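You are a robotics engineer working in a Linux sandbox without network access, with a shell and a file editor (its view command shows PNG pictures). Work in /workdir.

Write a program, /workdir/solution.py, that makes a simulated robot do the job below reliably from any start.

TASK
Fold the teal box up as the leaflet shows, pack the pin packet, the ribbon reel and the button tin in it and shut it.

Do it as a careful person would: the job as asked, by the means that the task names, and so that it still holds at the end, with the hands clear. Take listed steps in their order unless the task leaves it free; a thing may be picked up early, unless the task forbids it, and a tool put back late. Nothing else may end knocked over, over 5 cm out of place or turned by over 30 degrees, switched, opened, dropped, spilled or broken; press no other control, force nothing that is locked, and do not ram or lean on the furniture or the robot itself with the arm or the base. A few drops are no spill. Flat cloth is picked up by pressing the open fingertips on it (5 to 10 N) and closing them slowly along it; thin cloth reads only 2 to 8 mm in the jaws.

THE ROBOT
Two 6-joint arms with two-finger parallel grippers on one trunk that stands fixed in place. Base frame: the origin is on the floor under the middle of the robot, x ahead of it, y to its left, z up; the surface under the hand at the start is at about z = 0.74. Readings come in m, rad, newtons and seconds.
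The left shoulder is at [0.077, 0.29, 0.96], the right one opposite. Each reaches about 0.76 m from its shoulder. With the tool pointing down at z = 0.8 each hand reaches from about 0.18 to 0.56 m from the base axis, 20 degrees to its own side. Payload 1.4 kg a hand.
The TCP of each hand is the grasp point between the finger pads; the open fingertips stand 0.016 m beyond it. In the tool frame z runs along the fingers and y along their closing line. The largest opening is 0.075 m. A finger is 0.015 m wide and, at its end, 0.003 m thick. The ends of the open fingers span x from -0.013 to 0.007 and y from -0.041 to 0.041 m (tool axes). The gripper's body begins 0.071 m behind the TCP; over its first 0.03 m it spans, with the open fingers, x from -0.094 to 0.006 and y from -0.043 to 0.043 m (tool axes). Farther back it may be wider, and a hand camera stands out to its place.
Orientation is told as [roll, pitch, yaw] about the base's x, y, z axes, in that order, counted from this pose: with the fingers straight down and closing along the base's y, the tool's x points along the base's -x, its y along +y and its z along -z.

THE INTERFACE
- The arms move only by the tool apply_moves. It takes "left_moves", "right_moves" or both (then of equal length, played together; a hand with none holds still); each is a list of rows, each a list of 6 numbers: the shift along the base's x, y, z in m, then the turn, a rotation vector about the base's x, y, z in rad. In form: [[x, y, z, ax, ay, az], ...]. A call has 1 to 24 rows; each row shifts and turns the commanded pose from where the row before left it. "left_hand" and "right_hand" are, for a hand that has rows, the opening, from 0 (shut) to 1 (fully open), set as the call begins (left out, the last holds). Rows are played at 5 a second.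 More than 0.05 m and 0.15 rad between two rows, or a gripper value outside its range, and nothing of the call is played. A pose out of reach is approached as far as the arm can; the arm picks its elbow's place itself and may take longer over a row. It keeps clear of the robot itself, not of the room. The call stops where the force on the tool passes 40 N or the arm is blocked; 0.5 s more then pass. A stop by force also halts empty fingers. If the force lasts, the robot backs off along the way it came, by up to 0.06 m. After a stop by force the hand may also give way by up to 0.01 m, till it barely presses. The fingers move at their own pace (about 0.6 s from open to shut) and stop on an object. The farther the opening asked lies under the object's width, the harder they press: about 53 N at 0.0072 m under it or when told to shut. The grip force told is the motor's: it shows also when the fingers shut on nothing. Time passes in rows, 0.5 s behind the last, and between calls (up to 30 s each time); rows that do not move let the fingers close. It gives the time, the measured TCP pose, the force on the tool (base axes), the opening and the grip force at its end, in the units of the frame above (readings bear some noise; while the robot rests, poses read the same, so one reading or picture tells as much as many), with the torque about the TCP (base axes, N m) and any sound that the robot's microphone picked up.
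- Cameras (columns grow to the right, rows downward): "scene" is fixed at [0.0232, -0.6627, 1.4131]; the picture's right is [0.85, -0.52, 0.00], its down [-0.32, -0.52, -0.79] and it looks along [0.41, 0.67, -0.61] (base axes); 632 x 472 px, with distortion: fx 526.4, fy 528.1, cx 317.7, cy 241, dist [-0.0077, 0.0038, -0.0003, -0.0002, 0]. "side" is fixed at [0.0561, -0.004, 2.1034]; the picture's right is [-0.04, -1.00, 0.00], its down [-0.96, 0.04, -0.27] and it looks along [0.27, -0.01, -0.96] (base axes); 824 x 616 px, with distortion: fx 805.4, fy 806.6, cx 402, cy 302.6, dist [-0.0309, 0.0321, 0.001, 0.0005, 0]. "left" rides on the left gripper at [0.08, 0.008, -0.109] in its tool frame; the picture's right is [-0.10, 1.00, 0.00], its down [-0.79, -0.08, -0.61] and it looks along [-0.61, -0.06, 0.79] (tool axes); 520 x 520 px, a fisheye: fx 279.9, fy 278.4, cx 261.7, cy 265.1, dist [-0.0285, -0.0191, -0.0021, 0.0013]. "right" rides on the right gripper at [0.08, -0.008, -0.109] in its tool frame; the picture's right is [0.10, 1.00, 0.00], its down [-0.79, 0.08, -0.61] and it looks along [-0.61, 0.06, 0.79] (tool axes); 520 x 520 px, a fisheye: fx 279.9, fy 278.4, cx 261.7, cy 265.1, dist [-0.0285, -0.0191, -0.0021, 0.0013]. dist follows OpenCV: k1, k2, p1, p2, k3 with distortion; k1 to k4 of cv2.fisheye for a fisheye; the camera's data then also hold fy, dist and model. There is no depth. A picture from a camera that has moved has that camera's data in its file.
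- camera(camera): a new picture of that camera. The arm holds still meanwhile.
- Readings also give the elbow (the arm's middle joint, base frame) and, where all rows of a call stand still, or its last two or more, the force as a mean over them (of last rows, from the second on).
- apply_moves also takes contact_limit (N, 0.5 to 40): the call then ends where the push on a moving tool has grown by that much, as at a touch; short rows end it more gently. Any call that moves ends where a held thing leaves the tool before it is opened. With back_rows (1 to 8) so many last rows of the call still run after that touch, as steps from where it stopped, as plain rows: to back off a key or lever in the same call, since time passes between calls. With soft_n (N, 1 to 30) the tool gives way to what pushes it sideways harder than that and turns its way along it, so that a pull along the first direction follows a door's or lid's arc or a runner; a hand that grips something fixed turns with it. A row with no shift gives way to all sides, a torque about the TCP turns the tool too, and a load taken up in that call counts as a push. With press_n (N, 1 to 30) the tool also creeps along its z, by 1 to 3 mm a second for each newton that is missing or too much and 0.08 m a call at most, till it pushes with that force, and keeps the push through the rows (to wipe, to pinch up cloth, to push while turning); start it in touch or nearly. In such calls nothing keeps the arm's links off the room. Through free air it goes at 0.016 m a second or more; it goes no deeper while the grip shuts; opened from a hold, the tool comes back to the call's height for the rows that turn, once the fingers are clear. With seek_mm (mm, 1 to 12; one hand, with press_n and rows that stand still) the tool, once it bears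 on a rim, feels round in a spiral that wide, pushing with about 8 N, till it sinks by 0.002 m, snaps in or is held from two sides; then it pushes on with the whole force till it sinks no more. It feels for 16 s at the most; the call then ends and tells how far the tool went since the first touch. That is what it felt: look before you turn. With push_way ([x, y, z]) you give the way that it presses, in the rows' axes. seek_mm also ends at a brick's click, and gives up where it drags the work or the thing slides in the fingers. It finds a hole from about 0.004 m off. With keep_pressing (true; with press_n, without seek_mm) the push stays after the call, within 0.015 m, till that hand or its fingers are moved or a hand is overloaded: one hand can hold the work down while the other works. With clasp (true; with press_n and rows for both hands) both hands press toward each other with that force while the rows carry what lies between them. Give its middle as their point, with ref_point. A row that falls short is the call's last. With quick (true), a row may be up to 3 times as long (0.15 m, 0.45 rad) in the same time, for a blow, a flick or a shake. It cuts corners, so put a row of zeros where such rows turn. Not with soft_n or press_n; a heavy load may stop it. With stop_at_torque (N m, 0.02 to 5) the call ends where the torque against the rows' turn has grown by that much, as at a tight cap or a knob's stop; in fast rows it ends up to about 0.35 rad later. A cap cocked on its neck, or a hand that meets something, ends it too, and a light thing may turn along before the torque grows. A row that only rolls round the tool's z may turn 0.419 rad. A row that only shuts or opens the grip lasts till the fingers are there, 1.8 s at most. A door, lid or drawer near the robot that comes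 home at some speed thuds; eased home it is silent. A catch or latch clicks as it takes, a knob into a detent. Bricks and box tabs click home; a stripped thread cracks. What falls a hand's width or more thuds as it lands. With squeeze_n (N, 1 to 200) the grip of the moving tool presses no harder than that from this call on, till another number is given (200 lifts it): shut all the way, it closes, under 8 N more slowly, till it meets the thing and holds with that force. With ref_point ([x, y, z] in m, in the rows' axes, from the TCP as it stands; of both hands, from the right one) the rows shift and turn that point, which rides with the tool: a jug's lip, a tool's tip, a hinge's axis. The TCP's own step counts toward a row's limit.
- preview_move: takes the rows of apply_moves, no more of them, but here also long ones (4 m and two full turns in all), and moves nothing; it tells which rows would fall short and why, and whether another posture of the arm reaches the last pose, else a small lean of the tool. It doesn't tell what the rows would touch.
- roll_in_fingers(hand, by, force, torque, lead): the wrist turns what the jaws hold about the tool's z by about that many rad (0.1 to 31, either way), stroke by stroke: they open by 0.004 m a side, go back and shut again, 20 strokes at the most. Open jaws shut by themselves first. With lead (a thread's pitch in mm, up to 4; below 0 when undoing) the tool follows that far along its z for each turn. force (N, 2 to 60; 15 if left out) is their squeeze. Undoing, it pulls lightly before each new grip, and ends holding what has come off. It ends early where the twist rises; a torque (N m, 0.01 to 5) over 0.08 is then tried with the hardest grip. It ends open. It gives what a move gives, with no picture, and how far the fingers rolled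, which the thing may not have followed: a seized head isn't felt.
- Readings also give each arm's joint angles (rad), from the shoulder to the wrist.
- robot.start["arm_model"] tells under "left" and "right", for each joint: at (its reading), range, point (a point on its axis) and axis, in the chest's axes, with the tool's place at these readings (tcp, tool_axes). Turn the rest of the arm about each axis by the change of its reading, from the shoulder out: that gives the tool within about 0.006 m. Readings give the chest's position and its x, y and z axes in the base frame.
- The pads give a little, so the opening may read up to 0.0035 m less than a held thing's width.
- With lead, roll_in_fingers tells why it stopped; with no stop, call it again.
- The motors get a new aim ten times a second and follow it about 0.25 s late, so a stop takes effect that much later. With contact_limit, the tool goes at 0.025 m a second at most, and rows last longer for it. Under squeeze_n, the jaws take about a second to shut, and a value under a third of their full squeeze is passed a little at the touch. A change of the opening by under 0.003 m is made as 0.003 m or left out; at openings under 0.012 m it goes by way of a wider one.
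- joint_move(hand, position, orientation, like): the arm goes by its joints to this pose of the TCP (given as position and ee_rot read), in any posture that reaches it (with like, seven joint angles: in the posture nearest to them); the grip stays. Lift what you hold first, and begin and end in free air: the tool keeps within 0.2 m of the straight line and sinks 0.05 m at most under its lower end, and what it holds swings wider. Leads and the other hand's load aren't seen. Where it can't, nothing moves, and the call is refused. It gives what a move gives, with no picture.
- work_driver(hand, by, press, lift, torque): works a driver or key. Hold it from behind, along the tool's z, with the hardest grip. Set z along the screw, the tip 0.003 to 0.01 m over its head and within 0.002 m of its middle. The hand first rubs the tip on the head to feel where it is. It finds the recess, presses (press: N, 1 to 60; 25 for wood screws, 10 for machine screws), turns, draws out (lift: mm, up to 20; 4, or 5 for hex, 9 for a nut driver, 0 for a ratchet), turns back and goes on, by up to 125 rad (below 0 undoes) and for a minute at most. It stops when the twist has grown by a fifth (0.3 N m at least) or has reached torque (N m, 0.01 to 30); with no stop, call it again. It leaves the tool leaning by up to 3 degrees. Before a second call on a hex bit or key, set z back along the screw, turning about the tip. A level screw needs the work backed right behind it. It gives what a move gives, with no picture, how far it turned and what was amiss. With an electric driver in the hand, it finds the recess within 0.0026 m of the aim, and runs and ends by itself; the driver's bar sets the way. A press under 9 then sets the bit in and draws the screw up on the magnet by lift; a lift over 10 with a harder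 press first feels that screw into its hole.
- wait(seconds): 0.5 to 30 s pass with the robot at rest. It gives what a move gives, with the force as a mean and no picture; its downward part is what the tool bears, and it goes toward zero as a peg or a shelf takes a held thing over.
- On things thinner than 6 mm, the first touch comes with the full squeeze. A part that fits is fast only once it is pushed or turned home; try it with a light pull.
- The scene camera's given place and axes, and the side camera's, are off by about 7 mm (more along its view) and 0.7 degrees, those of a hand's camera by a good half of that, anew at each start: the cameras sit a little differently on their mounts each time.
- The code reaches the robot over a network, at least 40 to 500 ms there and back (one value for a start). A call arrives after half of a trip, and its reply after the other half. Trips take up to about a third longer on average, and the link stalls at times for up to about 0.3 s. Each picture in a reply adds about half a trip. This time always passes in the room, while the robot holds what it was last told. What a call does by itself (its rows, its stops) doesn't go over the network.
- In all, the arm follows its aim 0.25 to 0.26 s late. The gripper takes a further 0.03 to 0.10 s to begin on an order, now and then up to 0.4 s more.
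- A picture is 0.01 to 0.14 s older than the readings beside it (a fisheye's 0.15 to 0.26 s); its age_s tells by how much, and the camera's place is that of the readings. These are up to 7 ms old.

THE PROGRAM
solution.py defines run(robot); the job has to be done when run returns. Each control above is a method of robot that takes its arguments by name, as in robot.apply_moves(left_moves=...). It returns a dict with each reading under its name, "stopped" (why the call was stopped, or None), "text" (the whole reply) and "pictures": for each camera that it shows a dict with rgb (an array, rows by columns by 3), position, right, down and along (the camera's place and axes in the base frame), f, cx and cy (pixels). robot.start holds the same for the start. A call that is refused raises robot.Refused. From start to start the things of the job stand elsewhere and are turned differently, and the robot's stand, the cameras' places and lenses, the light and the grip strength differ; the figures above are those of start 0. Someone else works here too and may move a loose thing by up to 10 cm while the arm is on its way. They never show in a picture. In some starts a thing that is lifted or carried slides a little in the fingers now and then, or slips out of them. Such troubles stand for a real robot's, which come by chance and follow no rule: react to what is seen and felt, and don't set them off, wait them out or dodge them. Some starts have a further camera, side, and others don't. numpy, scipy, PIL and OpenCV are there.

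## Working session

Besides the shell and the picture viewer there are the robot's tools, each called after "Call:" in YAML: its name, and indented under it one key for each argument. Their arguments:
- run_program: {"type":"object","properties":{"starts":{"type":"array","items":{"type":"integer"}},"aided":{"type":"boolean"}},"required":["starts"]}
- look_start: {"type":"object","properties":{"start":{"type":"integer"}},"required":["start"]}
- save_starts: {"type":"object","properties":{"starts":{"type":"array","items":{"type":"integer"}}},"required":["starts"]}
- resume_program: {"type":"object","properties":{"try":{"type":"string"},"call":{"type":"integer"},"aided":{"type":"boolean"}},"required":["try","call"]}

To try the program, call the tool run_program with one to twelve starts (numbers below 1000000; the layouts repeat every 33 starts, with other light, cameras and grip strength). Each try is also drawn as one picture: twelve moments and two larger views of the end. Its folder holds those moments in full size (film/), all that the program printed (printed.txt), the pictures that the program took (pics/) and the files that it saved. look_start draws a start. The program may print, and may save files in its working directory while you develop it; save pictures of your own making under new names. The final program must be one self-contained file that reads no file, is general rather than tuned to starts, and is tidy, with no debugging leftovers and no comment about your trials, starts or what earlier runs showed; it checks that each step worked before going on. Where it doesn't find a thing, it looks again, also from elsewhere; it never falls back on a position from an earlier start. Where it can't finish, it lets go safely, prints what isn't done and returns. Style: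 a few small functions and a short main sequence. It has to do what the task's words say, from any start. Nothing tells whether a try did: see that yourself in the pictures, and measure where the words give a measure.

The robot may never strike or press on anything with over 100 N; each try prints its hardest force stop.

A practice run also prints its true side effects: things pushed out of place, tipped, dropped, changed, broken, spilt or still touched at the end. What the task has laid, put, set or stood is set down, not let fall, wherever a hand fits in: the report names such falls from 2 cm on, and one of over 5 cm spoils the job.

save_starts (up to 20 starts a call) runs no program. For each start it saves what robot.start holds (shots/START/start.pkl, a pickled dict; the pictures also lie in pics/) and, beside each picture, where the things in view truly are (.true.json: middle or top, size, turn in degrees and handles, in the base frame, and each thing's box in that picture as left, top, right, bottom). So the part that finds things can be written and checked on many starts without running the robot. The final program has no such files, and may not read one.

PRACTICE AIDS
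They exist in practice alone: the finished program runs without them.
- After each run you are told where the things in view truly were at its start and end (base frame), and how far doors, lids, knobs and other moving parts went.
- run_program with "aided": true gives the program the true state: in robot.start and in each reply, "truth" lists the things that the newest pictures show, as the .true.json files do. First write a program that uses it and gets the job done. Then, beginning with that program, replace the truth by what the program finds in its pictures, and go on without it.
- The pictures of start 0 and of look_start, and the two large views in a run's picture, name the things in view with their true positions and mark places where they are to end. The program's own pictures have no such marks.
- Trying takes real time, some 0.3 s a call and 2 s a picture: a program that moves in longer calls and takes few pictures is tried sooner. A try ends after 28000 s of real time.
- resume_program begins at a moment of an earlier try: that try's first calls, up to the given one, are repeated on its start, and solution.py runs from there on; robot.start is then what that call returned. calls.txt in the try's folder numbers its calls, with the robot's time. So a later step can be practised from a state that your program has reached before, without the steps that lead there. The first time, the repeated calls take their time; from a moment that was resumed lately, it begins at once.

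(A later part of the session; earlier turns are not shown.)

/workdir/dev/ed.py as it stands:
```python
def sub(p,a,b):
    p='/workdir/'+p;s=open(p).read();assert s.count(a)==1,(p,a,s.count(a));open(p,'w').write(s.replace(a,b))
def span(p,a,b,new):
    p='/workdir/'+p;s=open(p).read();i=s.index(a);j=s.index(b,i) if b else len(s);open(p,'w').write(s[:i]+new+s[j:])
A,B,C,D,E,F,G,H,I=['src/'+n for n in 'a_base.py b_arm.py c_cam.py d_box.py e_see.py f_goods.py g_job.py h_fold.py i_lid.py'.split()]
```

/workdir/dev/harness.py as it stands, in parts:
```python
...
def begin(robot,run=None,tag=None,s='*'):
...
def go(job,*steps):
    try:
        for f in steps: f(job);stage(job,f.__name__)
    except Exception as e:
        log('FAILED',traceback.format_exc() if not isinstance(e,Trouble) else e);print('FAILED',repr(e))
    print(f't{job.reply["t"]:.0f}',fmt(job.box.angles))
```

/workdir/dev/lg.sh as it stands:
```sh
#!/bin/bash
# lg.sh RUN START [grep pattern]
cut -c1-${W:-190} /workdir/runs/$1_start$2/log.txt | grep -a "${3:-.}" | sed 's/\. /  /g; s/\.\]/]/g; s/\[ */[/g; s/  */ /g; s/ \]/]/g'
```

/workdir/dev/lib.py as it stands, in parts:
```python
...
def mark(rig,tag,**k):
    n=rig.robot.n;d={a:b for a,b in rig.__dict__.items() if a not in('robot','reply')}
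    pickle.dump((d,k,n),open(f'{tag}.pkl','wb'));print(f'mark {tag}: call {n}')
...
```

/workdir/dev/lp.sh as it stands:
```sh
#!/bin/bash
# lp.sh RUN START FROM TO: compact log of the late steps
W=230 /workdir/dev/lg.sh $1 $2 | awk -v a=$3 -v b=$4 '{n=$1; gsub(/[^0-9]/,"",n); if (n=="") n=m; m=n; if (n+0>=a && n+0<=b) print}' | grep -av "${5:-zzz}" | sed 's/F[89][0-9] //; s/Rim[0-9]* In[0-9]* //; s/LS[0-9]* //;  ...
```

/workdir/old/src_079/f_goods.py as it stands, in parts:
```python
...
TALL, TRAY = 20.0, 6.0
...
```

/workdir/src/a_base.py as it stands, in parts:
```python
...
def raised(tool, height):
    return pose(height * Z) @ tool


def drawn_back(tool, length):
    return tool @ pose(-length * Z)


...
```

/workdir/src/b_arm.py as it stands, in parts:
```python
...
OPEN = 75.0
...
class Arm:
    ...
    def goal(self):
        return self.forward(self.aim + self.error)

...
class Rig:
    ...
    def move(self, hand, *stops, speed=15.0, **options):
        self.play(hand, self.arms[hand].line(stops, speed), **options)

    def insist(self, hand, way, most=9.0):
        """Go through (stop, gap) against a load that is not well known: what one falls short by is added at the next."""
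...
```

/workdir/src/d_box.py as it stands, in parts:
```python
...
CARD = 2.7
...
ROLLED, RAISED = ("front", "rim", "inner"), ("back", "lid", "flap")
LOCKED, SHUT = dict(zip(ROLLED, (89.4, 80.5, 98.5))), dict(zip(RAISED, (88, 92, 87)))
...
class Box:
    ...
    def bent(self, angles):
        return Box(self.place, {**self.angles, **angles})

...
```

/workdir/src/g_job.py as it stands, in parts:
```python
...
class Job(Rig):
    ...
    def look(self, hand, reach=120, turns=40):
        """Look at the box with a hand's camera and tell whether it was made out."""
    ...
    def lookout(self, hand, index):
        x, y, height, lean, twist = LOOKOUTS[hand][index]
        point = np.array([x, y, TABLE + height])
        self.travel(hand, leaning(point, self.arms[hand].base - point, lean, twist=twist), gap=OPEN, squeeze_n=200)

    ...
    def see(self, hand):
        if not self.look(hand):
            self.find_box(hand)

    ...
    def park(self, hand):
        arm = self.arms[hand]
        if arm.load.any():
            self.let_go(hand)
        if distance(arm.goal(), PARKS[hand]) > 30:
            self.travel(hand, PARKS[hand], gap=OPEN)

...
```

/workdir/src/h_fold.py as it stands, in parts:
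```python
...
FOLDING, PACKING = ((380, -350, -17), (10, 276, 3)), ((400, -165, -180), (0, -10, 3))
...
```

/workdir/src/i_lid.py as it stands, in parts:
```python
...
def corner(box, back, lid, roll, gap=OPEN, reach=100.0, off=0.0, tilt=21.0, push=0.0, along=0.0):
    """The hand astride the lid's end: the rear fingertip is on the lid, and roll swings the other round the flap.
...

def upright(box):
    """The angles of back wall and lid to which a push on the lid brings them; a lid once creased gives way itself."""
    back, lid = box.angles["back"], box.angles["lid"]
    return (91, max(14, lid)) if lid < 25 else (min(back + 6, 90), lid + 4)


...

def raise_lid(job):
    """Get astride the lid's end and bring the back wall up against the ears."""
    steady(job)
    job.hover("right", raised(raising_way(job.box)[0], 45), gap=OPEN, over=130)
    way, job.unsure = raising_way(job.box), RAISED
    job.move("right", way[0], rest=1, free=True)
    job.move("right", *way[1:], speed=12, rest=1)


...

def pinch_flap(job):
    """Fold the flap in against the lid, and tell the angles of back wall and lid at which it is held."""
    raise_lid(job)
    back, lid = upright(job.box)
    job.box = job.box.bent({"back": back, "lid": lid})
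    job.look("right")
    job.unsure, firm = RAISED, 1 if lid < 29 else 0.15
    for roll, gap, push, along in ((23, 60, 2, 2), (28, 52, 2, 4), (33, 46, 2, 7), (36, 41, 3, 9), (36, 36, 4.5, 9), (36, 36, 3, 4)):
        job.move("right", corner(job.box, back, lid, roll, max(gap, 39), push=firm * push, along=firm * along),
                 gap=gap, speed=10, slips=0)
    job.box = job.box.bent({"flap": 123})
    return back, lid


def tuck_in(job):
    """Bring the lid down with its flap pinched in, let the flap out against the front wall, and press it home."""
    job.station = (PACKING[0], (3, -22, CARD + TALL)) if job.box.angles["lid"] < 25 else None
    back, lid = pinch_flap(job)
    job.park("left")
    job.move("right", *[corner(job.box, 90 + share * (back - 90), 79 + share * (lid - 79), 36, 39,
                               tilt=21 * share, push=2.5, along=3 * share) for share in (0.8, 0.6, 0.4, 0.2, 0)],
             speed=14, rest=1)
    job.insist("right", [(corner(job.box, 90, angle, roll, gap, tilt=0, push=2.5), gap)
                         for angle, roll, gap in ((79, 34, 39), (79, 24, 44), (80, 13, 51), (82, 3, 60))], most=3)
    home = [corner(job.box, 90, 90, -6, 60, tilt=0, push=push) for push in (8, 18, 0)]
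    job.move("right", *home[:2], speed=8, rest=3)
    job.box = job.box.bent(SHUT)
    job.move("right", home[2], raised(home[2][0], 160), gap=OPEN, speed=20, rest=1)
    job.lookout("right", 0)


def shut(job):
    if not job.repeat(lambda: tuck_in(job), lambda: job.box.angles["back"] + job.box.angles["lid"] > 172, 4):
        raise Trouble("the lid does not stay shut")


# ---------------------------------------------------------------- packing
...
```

View /workdir/view/o.png

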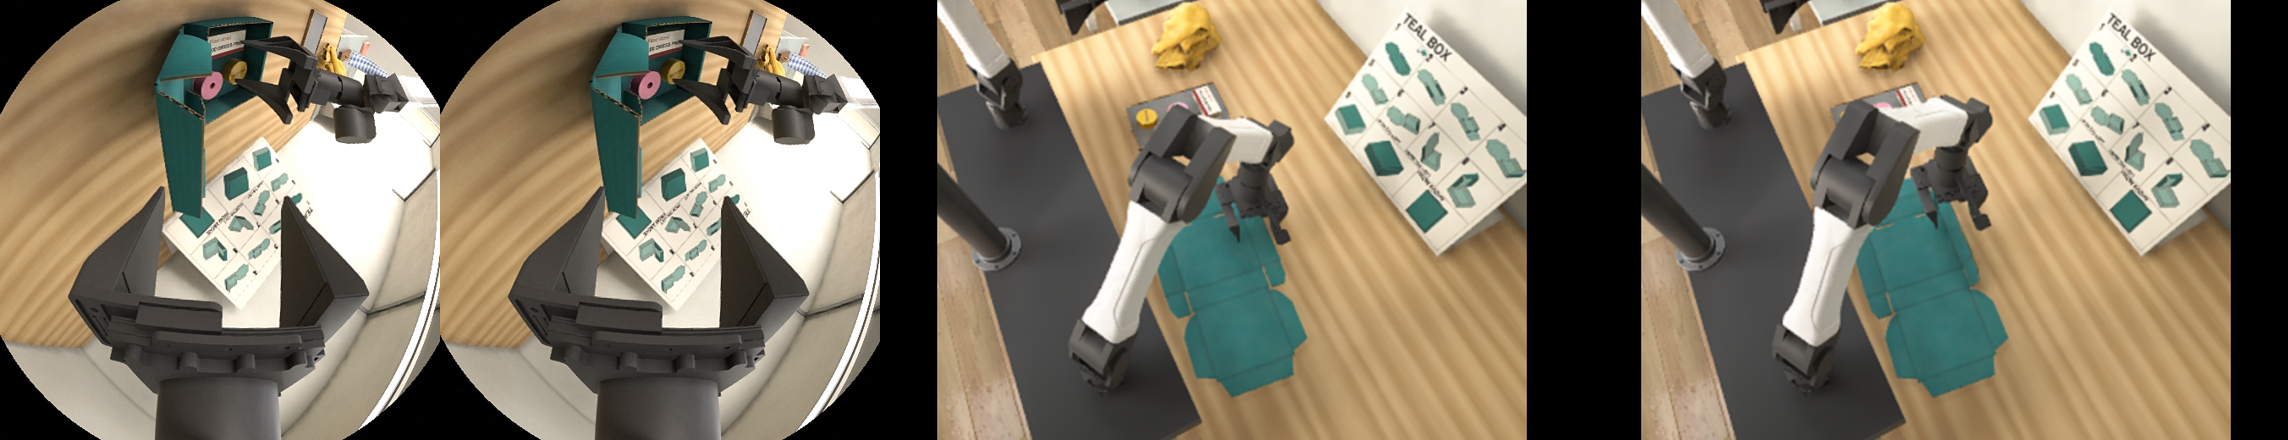

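```bash
cd /workdir/dev; python3 - <<'E'
from ed import *
span(I,"def upright(box)","def raise_lid(",'''def is_fresh(box):
    """Whether the lid's crease is still unfolded, so that the back wall can be stood up with the lid upright."""
    return box.angles["lid"] < 27


def upright(box):
    """The angles of back wall and lid at which the flap is pinched."""
    return (91, max(14, box.angles["lid"])) if is_fresh(box) else (70, 80)


def raising_way(box):
    """From beyond the lid's end, round it and on till the back wall is up."""
    back, lid = box.angles["back"], box.angles["lid"]
    roll = np.clip(128 - back - lid, 20, 104)
    entry = corner(box, back, lid, roll, reach=112, off=18, tilt=24)[0]
    marks = ([mark for mark in [(45, 4, 85, OPEN, 108), (65, 5, 68, OPEN, 106), (90, 6, 42, OPEN, 108)] if mark[2] < roll - 6]
             if is_fresh(box) else [(back + up, lid + over, 16, OPEN, 106) for up, over in ((0, 2), (0, 12), (6, 20))])
    return ([drawn_back(entry, 55), entry] + [corner(box, *mark, push=1.5) for mark in marks]
            + [corner(box, *upright(box), 13, reach=107, push=2)])


''')
span(I,"def pinch_flap(job)","def shut(job)",'''def pinch_flap(job):
    """Fold the flap in against the lid, and tell the angles of back wall and lid at which it is held."""
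    firm = 1 if is_fresh(job.box) else 0.3
    raise_lid(job)
    back, lid = upright(job.box)
    job.box = job.box.bent({"back": back, "lid": lid})
    job.look("right")
    job.unsure = RAISED
    for roll, gap, reach, push, along in ((14, 64, 103, 2, 1), (23, 57, 101, 2, 3), (31, 49, 100, 2, 6), (36, 41, 100, 3, 9),
                                          (36, 36, 100, 4.5, 9), (36, 36, 100, 3, 4)):
        job.move("right", corner(job.box, back, lid, roll, max(gap, 39), reach, push=max(2, firm * push), along=firm * along),
                 gap=gap, speed=10, slips=0)
    job.box = job.box.bent({"flap": 123})
    job.look("right")
    return back, lid


def tuck_in(job):
    """Bring the lid down with its flap pinched in, let the flap out against the front wall, and press it home."""
    job.station = (PACKING[0], (3, -22, CARD + TALL)) if is_fresh(job.box) else None
    back, lid = pinch_flap(job)
    job.park("left")
    end = min(90, back + 5)
    job.move("right", *[corner(job.box, end + share * (back - end), 169 - end + share * (lid + end - 169), 36, 39,
                               tilt=21 * share, push=2.5, along=3 * share if end == 90 else 2) for share in (0.8, 0.6, 0.4, 0.2, 0)],
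             speed=14, rest=1)
    job.insist("right", [(corner(job.box, end, angle - end, roll, gap, tilt=0, push=2.5), gap)
                         for angle, roll, gap in ((169, 34, 39), (169, 24, 44), (170, 13, 51), (172, 3, 60))], most=3)
    home = [corner(job.box, 90, 90, -6, 60, tilt=0, push=push) for push in (8, 18, 0)]
    job.move("right", *home[:2], speed=8, rest=3)
    job.box = job.box.bent(SHUT)
    job.move("right", home[2], raised(home[2][0], 160), gap=OPEN, speed=20, rest=1)
    job.lookout("right", 0)


''')
E
cat > ../solution.py <<'E'
import sys;sys.path.insert(0,'/workdir/dev')
from harness import *
def miss(job):
    job.station = (PACKING[0], (3, -22, CARD + TALL));job.seen_from='right'
    back,lid=pinch_flap(job)
    job.move("right",corner(job.box,back,lid,25,60,104,push=2,along=2),gap=60)
    job.move("right",corner(job.box,back,lid,8,75,106,push=2),gap=75)
    job.move("right",corner(job.box,90,20,8,75,106,push=2,along=3))
    job.park("left")
    job.move("right",*[corner(job.box,90,a,0,75,100,tilt=0,push=2.5,along=(90-a)/25) for a in (35,50,65,80,90)],rest=8)
    job.box=job.box.bent({'back':53,'lid':56,'flap':72});job.unsure=RAISED
    job.move("right",raised(job.arms['right'].goal(),160),speed=20,rest=1)
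    job.lookout("right",0);job.see("right")
def run(robot):
    go(begin(robot,79,'job628',19),miss,tuck_in,lambda job:job.look('right'))
E
```

```text
(no output)
```

Call:
resume_program:
  try: "runs/079_start19"
  call: 628
  aided: true

```text
start 19: the program ran to its end; ended at 1242 s after 42 calls; force stops 0; side effects: notions lid is still touched; notions flap is still touched; picture: runs/082_start19/film.png
truly, at the start (base frame, m): teal box middle [0.33, -0.127, 0.741], turned 172.0 degrees; pin packet middle [0.487, 0.228, 0.756], turned -93.0 degrees; teal box inside top [0.33, -0.128, 0.743], turned 172.0 degrees; ribbon reel middle [0.412, 0.232, 0.756], turned 84.0 degrees; button tin middle [0.337, 0.249, 0.756], turned -104.0 degrees; teal box right front ear middle [0.242, -0.013, 0.741], turned to -0.0 degrees (shut 90.0, open 0.0); teal box front wall middle [0.344, -0.029, 0.741], turned to -0.0 degrees (shut 90.0, open 0.0); teal box wall top middle [0.347, -0.005, 0.741], turned to -0.0 degrees (shut 90.0, open 0.0); teal box right side middle [0.228, -0.112, 0.741], turned to 0.0 degrees (shut 90.0, open 0.0); teal box inner wall middle [0.351, 0.02, 0.741], turned to 0.0 degrees (shut 90.0, open 0.0); goods tray middle [0.412, 0.236, 0.745], turned -96.0 degrees; teal box left front ear middle [0.446, -0.042, 0.741], turned to -0.0 degrees (shut 90.0, open 0.0); teal box right back ear middle [0.214, -0.209, 0.741], turned to 0.0 degrees (shut 90.0, open 0.0); teal box left side middle [0.432, -0.141, 0.741], turned to 0.0 degrees (shut 90.0, open 0.0); teal box back wall middle [0.316, -0.224, 0.741], turned to -0.0 degrees (shut 90.0, open 0.0); teal box left back ear middle [0.418, -0.238, 0.741], turned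 to 0.0 degrees (shut 90.0, open 0.0)
truly, at the end (base frame, m): teal box middle [0.406, -0.096, 0.741], turned 180.0 degrees; pin packet middle [0.367, -0.105, 0.753], turned 91.0 degrees; teal box inside top [0.406, -0.097, 0.743], turned 180.0 degrees; ribbon reel middle [0.438, -0.132, 0.753], turned -77.0 degrees; button tin middle [0.436, -0.065, 0.753], turned 99.0 degrees; teal box lid flap middle [0.406, -0.102, 0.876], turned to 150.7 degrees (shut 90.0, open 0.0); teal box lid middle [0.406, -0.144, 0.837], turned to 61.0 degrees (shut 90.0, open 0.0); teal box right lid wing middle [0.33, -0.129, 0.829], turned to 92.0 degrees (shut 90.0, open 0.0); teal box left lid wing middle [0.483, -0.129, 0.829], turned to 88.7 degrees (shut 90.0, open 0.0); teal box back wall middle [0.406, -0.181, 0.762], turned to 67.9 degrees (shut 90.0, open 0.0); teal box right back ear middle [0.348, -0.17, 0.763], turned to 87.6 degrees (shut 90.0, open 0.0); teal box right side middle [0.324, -0.096, 0.763], turned to 88.9 degrees (shut 90.0, open 0.0); teal box wall top middle [0.406, -0.022, 0.785], turned to 86.4 degrees (shut 90.0, open 0.0); teal box left back ear middle [0.463, -0.17, 0.763], turned to 88.7 degrees (shut 90.0, open 0.0); teal box inner wall middle [0.406, -0.026, 0.764], turned to 92.6 degrees (shut 90.0, open 0.0); teal box left side middle [0.488, -0.096, 0.763], turned to 88.9 degrees (shut 90.0, open 0.0)
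truly, parts that move: teal box right front ear turns from 90 (shut) to 0 (open) degrees: -0 at the start, -0 to 89.5 on the way, 89.5 at the end; teal box front wall turns from 90 (shut) to 0 (open) degrees: -0 at the start, -0 to 89.3 on the way, 89.3 at the end; teal box wall top turns from 90 (shut) to 0 (open) degrees: -0 at the start, -0 to 86.5 on the way, 86.4 at the end; teal box right side turns from 90 (shut) to 0 (open) degrees: 0 at the start, 0 to 88.9 on the way, 88.9 at the end; teal box inner wall turns from 90 (shut) to 0 (open) degrees: 0 at the start, 0 to 92.6 on the way, 92.6 at the end; teal box left front ear turns from 90 (shut) to 0 (open) degrees: -0 at the start, -0 to -0 on the way, -0 at the end; teal box right back ear turns from 90 (shut) to 0 (open) degrees: 0 at the start, 0 to 94.5 on the way, 87.6 at the end; teal box left side turns from 90 (shut) to 0 (open) degrees: 0 at the start, 0 to 88.9 on the way, 88.9 at the end
FAILED Trouble('a move was cut short: stopped in row 1 (right hand): the held thing left the tool; the commanded pose is now the measured one')
t1242 F88 Rim80 In98 B70 Lid80 Fl73 LS88 LF93 LB92 LW91 RS90 RF92 RB86 RW93
```

```bash
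cd /workdir; dev/lp.sh 082 19 620 700 let_go | sed 's/ |.*//' | cut -c1-120
```

```text
[629] stops so far: 1, the hardest at 40 N
 m629 raise_lid r [22 218 152] [0 -3 1] g75 f[1 1 0] [400 -178 179] B43 Fl60 
 m631 raise_lid r [5 28 180] [5 -4 -1] g75 f[1 1 0] [400 -178 179] B91 Lid19 Fl60 
L632 t1165 r s0.86 [406 -172 -181] d[5.7 6.3 0.2] B91 Lid19 Fl61
 m633 pinch_flap r [1 34 171] [1 -1 -1] g64 f[1 0 0] [400 -178 179] B91 Lid18 Fl60 
 m634 pinch_flap r [1 33 165] [1 -0 0] g57 f[0 -0 0] [400 -178 179] B91 Lid16 Fl67 
 m635 pinch_flap r [1 35 159] [1 1 1] g49 f[-1 -1 3] [400 -178 179] B90 Lid18 Fl94 
 m636 pinch_flap r [1 34 156] [1 -1 2] g42 f[-1 -2 5] [400 -178 179] B89 Lid21 Fl113 
 m637 pinch_flap r [1 33 153] [1 -3 -1] g37 f[-2 -1 7] [400 -178 179] B85 Lid27 Fl118 
 m638 pinch_flap r [1 32 154] [1 -4 1] g37 f[1 -0 4] [400 -178 179] B85 Lid26 Fl118 
L639 t1179 r s0.83 [407 -171 -181] d[6.7 6.5 0.4] B86 Lid26 Fl99
 m640 miss r [6 31 158] [6 0 -10] g60 f[-0 -1 0] [400 -178 179] B89 Lid20 Fl77 
 m641 miss r [6 32 177] [6 -3 -5] g75 f[-0 1 2] [400 -178 179] B91 Lid20 Fl69 
 m642 miss r [6 25 172] [6 1 -6] g75 f[-1 1 1] [400 -178 179] B91 Lid21 Fl69 
 m651 miss r [-3 -76 65] [-3 -15 19] g75 f[2 1 9] [385 -135 180] Lid82 Fl69 
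 m652 miss r [-2 -62 207] [-2 -1 1] g75 f[2 2 -2] [385 -139 -180] Lid44 Fl69 
L657 t1214 r s0.89 [393 -130 -180] d[7.7 9.1 -0.5] B52 Lid41 Fl76
mark miss: call 657 t1214
L661 t1226 r s0.94 [392 -131 -180] d[6.7 7.8 0.2] B51 Lid43 Fl73
 m662 raise_lid r [23 131 206] [1 -0 -2] g75 f[-0 0 0] [385 -139 -180] B50 Lid44 Fl69 
 m663 raise_lid r [-18 -47 130] [-18 -10 23] g75 f[1 3 9] [407 -104 -179] B71 Lid61 Fl69 LW89 
L664 t1233 r s0.12 [392 -131 -180] d[-15.3 -27.2 -0.8] B70 Lid80 Fl73
 m665 pinch_flap r [-19 -38 122] [-19 -10 19] g64 f[2 0 14] [408 -101 -179] B70 Lid61 Fl92 LW89 
 m666 pinch_flap r [-18 -39 117] [-18 -15 20] g58 f[1 0 5] [407 -98 -179] B71 Lid61 Fl109 LW89 
 m667 pinch_flap r [-14 -29 103] [-14 -10 10] g47 f[0 1 4] [406 -96 -180] B71 Lid60 Fl137 LW89 
 m668 pinch_flap r [-14 -24 102] [-14 -9 11] g40 f[-0 0 5] [406 -96 -180] B70 Lid61 Fl146 LW89 
 m669 pinch_flap r [-15 -18 102] [-15 -4 11] g36 f[-3 -2 5] [406 -96 180] B68 Lid61 Fl151 LW89 
[670] stopped in row 1 (right hand): the held thing left the tool; the commanded pose is now the measured one
 m670 pinch_flap r [-16 -19 103] [0 0 0] g36 f[1 0 2] [406 -96 180] B68 Lid61 Fl151 LW89 
FAILED a move was cut short: stopped in row 1 (right hand): the held thing left the tool; the commanded pose is now the 
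```

```bash
cd /workdir; wc -l src/*.py; cat src/i_lid.py src/j_main.py
```

```text
   94 src/a_base.py
  291 src/b_arm.py
   78 src/c_cam.py
   96 src/d_box.py
  212 src/e_see.py
   60 src/f_goods.py
  194 src/g_job.py
  494 src/h_fold.py
  296 src/i_lid.py
   30 src/j_main.py
 1845 total


# ---------------------------------------------------------------- back wall and lid

def wing_grip(box, back, push=0.0):
    """The hand that pinches the left wing, with the back wall at an angle."""
    frames, axes = box.bent({"back": back, "lid": 0, "left wing": 90}).panels(), box.frame()[:3, :3]
    _, along, normal = frames["lid"][:3, :3].T
    tool = hand_at(carry(frames["left wing"], 14 * Y) + 8.5 * along, axes @ spin(X, 0.4 * back - 8) @ -Z, -axes[:, 0])
    return pushing(tool, push * (normal - along))


def lift_by_wing(job):
    """Lift the lid off the table by a wing, till the back wall keeps it high enough for a finger to get under it."""
    steady(job)
    start = job.box.angles["back"]
    job.hover("right", raised(wing_grip(job.box, start)[0], 65), gap=OPEN)
    job.unsure = ["back", "lid", "left wing"]
    job.move("right", wing_grip(job.box, start), gap=45, speed=12)
    if not 1 < job.grip("right", 0, 12, rest=4) < 6:
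        raise Trouble("the wing is not between the fingers")
    job.move("right", *[wing_grip(job.box, back, 3) for back in np.linspace(start, 57, 7)[1:]])
    job.wait(5)
    job.move("right", *[wing_grip(job.box, back) for back in (55, 45, 36, 28)], speed=20)
    job.box = job.box.bent({"back": 23})
    job.grip("right", 35)
    job.move("right", drawn_back(job.arms["right"].goal(), 60))
    job.move("right", raised(job.arms["right"].goal(), 20), gap=OPEN, rest=1, free=True)


def corner(box, back, lid, roll, gap=OPEN, reach=100.0, off=0.0, tilt=21.0, push=0.0, along=0.0):
    """The hand astride the lid's end: the rear fingertip is on the lid, and roll swings the other round the flap.

    It pushes (N) against the lid's face, and along the lid toward its crease.
    """
    frame = box.bent({"back": back, "lid": lid}).panels()["lid"]
    rotation, rear = spin(X, roll) @ spin(Y, -tilt), TIP - gap / 2 * Y
    tool = frame @ hand_at(np.array([0, reach, -CARD / 2 - off]), rotation @ Z, rotation @ Y, rear)
    return pushing(tool, push * frame[:3, 2] - along * frame[:3, 1], rear)


def is_fresh(box):
    """Whether the lid's crease is still unfolded, so that the back wall can be stood up with the lid upright."""
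    return box.angles["lid"] < 27


def upright(box):
    """The angles of back wall and lid at which the flap is pinched."""
    return (91, max(14, box.angles["lid"])) if is_fresh(box) else (70, 80)


def raising_way(box):
    """From beyond the lid's end, round it and on till the back wall is up."""
    back, lid = box.angles["back"], box.angles["lid"]
    roll = np.clip(128 - back - lid, 20, 104)
    entry = corner(box, back, lid, roll, reach=112, off=18, tilt=24)[0]
    marks = ([mark for mark in [(45, 4, 85, OPEN, 108), (65, 5, 68, OPEN, 106), (90, 6, 42, OPEN, 108)] if mark[2] < roll - 6]
             if is_fresh(box) else [(back + up, lid + over, 16, OPEN, 106) for up, over in ((0, 2), (0, 12), (6, 20))])
    return ([drawn_back(entry, 55), entry] + [corner(box, *mark, push=1.5) for mark in marks]
            + [corner(box, *upright(box), 13, reach=107, push=2)])


def raise_lid(job):
    """Get astride the lid's end and bring the back wall up against the ears."""
    steady(job)
    job.hover("right", raised(raising_way(job.box)[0], 45), gap=OPEN, over=130)
    way, job.unsure = raising_way(job.box), RAISED
    job.move("right", way[0], rest=1, free=True)
    job.move("right", *way[1:], speed=12, rest=1)


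def set_back_wall(job):
    raise_lid(job)
    job.wait(6)
    job.box = job.box.bent({"back": 48, "lid": 2})
    job.move("right", *raising_way(job.box)[-2::-1], speed=20, rest=1)


def fold_lid(job):
    job.station = PACKING
    for name in WINGS:
        crease_up(job, name, 87, peak=164, hold=8)
    crease_up(job, "flap", 55, peak=120)
    for step, enough in ((lift_by_wing, 17), (set_back_wall, 36)):
        if not job.repeat(lambda: step(job), lambda: job.box.angles["back"] > enough, 3):
            raise Trouble("the back wall does not come up")


def pinch_flap(job):
    """Fold the flap in against the lid, and tell the angles of back wall and lid at which it is held."""
    firm = 1 if is_fresh(job.box) else 0.3
    raise_lid(job)
    back, lid = upright(job.box)
    job.box = job.box.bent({"back": back, "lid": lid})
    job.look("right")
    job.unsure = RAISED
    for roll, gap, reach, push, along in ((14, 64, 103, 2, 1), (23, 57, 101, 2, 3), (31, 49, 100, 2, 6), (36, 41, 100, 3, 9),
                                          (36, 36, 100, 4.5, 9), (36, 36, 100, 3, 4)):
        job.move("right", corner(job.box, back, lid, roll, max(gap, 39), reach, push=max(2, firm * push), along=firm * along),
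                 gap=gap, speed=10, slips=0)
    job.box = job.box.bent({"flap": 123})
    job.look("right")
    return back, lid


def tuck_in(job):
    """Bring the lid down with its flap pinched in, let the flap out against the front wall, and press it home."""
    job.station = (PACKING[0], (3, -22, CARD + TALL)) if is_fresh(job.box) else None
    back, lid = pinch_flap(job)
    job.park("left")
    end = min(90, back + 5)
    job.move("right", *[corner(job.box, end + share * (back - end), 169 - end + share * (lid + end - 169), 36, 39,
                               tilt=21 * share, push=2.5, along=3 * share if end == 90 else 2) for share in (0.8, 0.6, 0.4, 0.2, 0)],
             speed=14, rest=1)
    job.insist("right", [(corner(job.box, end, angle - end, roll, gap, tilt=0, push=2.5), gap)
                         for angle, roll, gap in ((169, 34, 39), (169, 24, 44), (170, 13, 51), (172, 3, 60))], most=3)
    home = [corner(job.box, 90, 90, -6, 60, tilt=0, push=push) for push in (8, 18, 0)]
    job.move("right", *home[:2], speed=8, rest=3)
    job.box = job.box.bent(SHUT)
    job.move("right", home[2], raised(home[2][0], 160), gap=OPEN, speed=20, rest=1)
    job.lookout("right", 0)


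def shut(job):
    if not job.repeat(lambda: tuck_in(job), lambda: job.box.angles["back"] + job.box.angles["lid"] > 172, 4):
        raise Trouble("the lid does not stay shut")


# ---------------------------------------------------------------- packing

SLOTS = {PACKET: (36, 8), REEL: (-32, 38), TIN: (-30, -26)}
SETTING_WAYS = {PACKET: (-90, 90), REEL: (-90, -70, -110, 90, 45, 20), TIN: (-90, -70, -110, 90, 70)}
PAD = np.array([-2, 0, 8.0])      # the point of the tool that goes to the middle of a thing


def is_packed(job, name):
    """Whether a thing lies in the box, clear of where the wings and the flap come down."""
    x, y, _ = (local := inverse(job.box.frame()) @ job.goods[name])[:3, 3]
    half = np.abs(local[:2, :2]) @ SIZES[name] / 2 if name == PACKET else np.array(SIZES[name]) / 2
    return abs(x) + half[0] < 71 and -64 < y - half[1] and y + half[1] < 76


def spot_thing(job, hand, name, reach):
    """Find a thing anew in the last picture, near where it was."""
    arm, middle = job.arms[hand], job.goods[name][:3, 3].copy()
    for _ in range(2):
        inside = job.box.holds(middle)
        middle[2] = TABLE + TALL / 2 + (CARD if inside else TRAY)
        score, place = see_thing(name, job.picture, arm.where() @ arm.mount, middle, reach)
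        middle, reach = place[:3, 3].copy(), 16
        if inside == job.box.holds(middle):
            break
    if score > 0.5:
        job.found(name, place)
    return score > 0.5


def search_thing(job, name):
    """Look for a thing from high up, with one hand after the other."""
    for hand, index in [(hand, index) for hand in HANDS for index in range(len(LOOKOUTS[hand]))]:
        job.park(HANDS[hand == "left"])
        job.lookout(hand, index)
        job.look(hand)
        if spot_thing(job, hand, name, 330):
            return
    raise Trouble(f"the {name} is not to be seen")


def grip_round(middle, lean, toward, short):
    """The hand round a thing, leaning toward a heading, and so far short of the thing's middle."""
    way = spin(Z, toward) @ X
    return leaning(middle + 2 * Z + short * way, way, lean, PAD)


def taking_grip(job, name, lean, toward, short):
    if name == PACKET:
        toward += (heading(job.goods[name][:3, 0]) - toward + 90) % 180 - 90
    return grip_round(job.goods[name][:3, 3], lean, toward, short)


def setting_grip(job, name, lean, toward, short):
    return grip_round(carry(job.box.frame(), np.r_[SLOTS[name], CARD + TALL / 2]), lean, toward + job.box.place[2], short)


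def plan_carry(job, name):
    """The hand that has the most room both at a thing and at its slot, and how it stands at each."""
    others = [np.r_[place[:3, 3], 12] for other, place in job.goods.items() if other != name]
    obstacles = np.r_[others, skin_points(job.box)]
    parked = {hand: job.arms[other].balls(job.arms[other].solve(PARKS[other])[0]) for hand, other in (HANDS, HANDS[::-1])}

    def ease(arm, grip):
        balls = arm.balls(arm.solve(grip)[0])
        clear = min(clearance(balls, obstacles), (balls[:, 2] - balls[:, 3]).min() - TABLE + 6)
        room = arm.room([grip, raised(grip, 70)], parked[arm.name])
        return min(room if room > 0 else 10 * room, (clear + 4) / 60, 0.16)

    plans, leans = [], (0, 7, 14, 21, 28, 35, 42, 47, 51, 53)
    for short in (0, SIZES[name][0] / 3 - 9):
        for hand, arm in job.arms.items():
            ways = heading(arm.base - job.goods[name][:3, 3]) + np.array([0, -25, 25, -50, 50, -80, 80, 180])
            if name != PACKET and name in job.boxed:
                ways = job.box.place[2] + np.array([-90, 90])
            takes = {take: ease(arm, taking_grip(job, name, *take)) for take in product(leans, ways, [short])}
            puts = {put: ease(arm, setting_grip(job, name, *put)) for put in product(leans, SETTING_WAYS[name], [short])}
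            plans += [(min(takes[take], puts[put]) - 0.001 * take[0] - 0.005 * abs(take[0] - put[0])
                       - 0.0004 * abs(abs(put[1]) - 90) - 0.03 * bool(short), hand, take, put)
                      for take in takes for put in puts if abs(take[0] - put[0]) < 25]
        if max(plans)[0] > 0.03:
            break
    merit, *plan = max(plans)
    if merit < -0.3:
        raise Trouble(f"the {name} is out of reach")
    return plan


def pick_up(job, name, hand, take):
    """Take a thing where it is seen from just above."""
    arm, width, before = job.arms[hand], SIZES[name][1], job.goods[name]
    job.park(HANDS[hand == "left"])
    arm.error = job.bias.reshape(2, 6)[HANDS.index(hand)].copy()
    job.travel(hand, raised(taking_grip(job, name, *take), 85), over=100, gap=OPEN)
    job.shoot(hand)
    if not spot_thing(job, hand, name, 130):
        search_thing(job, name)
    if np.linalg.norm((job.goods[name] - before)[:2, 3]) > 25:
        raise Trouble(f"the {name} has moved")
    grip = taking_grip(job, name, *take)
    job.move(hand, raised(grip, 50), raised(grip, 26), gap=width + (14 if name in job.boxed else 22), rest=1, free=True)
    job.settle(hand)
    job.move(hand, grip, speed=8, rest=1)
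    if (arm.where() - grip)[2, 3] > 10 or not width - 5 < job.grip(hand, 0, 20, rest=4) < width + 4:
        job.move(hand, raised(grip, 60), gap=width + 14, squeeze_n=200)
        raise Trouble(f"the {name} is not between the fingers")


def over_slot(job, name, hand, put, height):
    """Bring a held thing over its slot, look at the box once more, and tell the grip that sets it down."""
    for extra in (0, 70, 0, 0):
        before = job.box.frame()
        job.travel(hand, raised(setting_grip(job, name, *put), height + extra), over=70)
        if job.look(hand) and not extra and distance(before, job.box.frame()) < 25:
            slot = setting_grip(job, name, *put)
            if job.room(hand, [slot]) > -0.02:
                return slot
    raise Trouble("the box is not where the hand can fill it")


def set_down(job, name, hand, grip, droop):
    """Lower a held thing till it stands, let go of it and see where it lies."""
    arm = job.arms[hand]
    try:
        if arm.gap > SIZES[name][1] - 6:
            job.travel(hand, raised(grip, 55 + droop))
            job.move(hand, raised(grip, 8 + droop), grip, pushing(raised(grip, -2), -(3 + droop / 4) * Z), speed=8, rest=1)
    finally:
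        job.found(name, pose(carry(arm.where(), PAD), spin(Z, heading(arm.where()[:3, 1]) + 90)))
        arm.cargo = arm.cargo[:0]
        job.grip(hand, SIZES[name][1] + 7)
        job.move(hand, raised(arm.where(), 6), arm.in_reach(raised(arm.where(), 75)), speed=15)
        job.move(hand, arm.in_reach(raised(arm.goal(), 50)), gap=OPEN, rest=1, free=True)
        job.look(hand)
        for other in set(job.boxed) - {name}:
            spot_thing(job, hand, other, 20)
        if not spot_thing(job, hand, name, 150):
            search_thing(job, name)


def put_in(job, name):
    """Carry a thing low over the wall into its slot; where that can't be done, it is put back."""
    hand, take, put = plan_carry(job, name)
    arm, droop = job.arms[hand], SIZES[name][0] / 2 * sin(abs(take[0] - put[0]))
    pick_up(job, name, hand, take)
    grip, (length, width) = arm.goal(), SIZES[name]
    corners = np.array(list(product((-length, length), (-width, width), [-TALL]))) / 2
    arm.cargo = carry(inverse(grip) @ job.goods[name], corners)
    try:
        job.move(hand, raised(grip, 54 + droop), speed=12)
        grip = over_slot(job, name, hand, put, 57 + droop)
    finally:
        set_down(job, name, hand, grip, droop)


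def pack(job):
    for name in list(SLOTS) * 2:
        for _ in range(5):
            if not is_packed(job, name):
                try:
                    if job.arms["left"].load.any():
                        job.let_go("left")
                    if distance(job.box.frame(), clear_of_tray(job, PACKING[0]).frame()) > 60:
                        bring(job, PACKING[0])
                    put_in(job, name)
                except Trouble as trouble:
                    job.note(trouble)
        if not is_packed(job, name):
            raise Trouble(f"the {name} could not be packed")


# ---------------------------------------------------------------- the job

STEPS = {"finding the box and the goods": survey, "folding the side walls": fold_sides, "folding the ears": fold_ears,
         "locking the front wall": fold_front, "folding the back wall and the lid": fold_lid, "packing": pack,
         "shutting the box": shut}


def attempt(job, step, tries):
    """Do a step, anew if it fails, and tell whether it was done."""
    for _ in range(tries):
        try:
            step(job)
            return True
        except (Trouble, job.robot.Refused) as trouble:
            job.note(trouble)
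            for hand in HANDS:
                job.let_go(hand)
    return False


def run(robot):
    job = Job(robot)
    for index, step in enumerate(STEPS.values()):
        if not attempt(job, step, 2):
            print("Not done:", ", ".join(list(STEPS)[index:]))
            break
    for hand in HANDS:
        attempt(job, lambda job: job.park(hand), 2)
```

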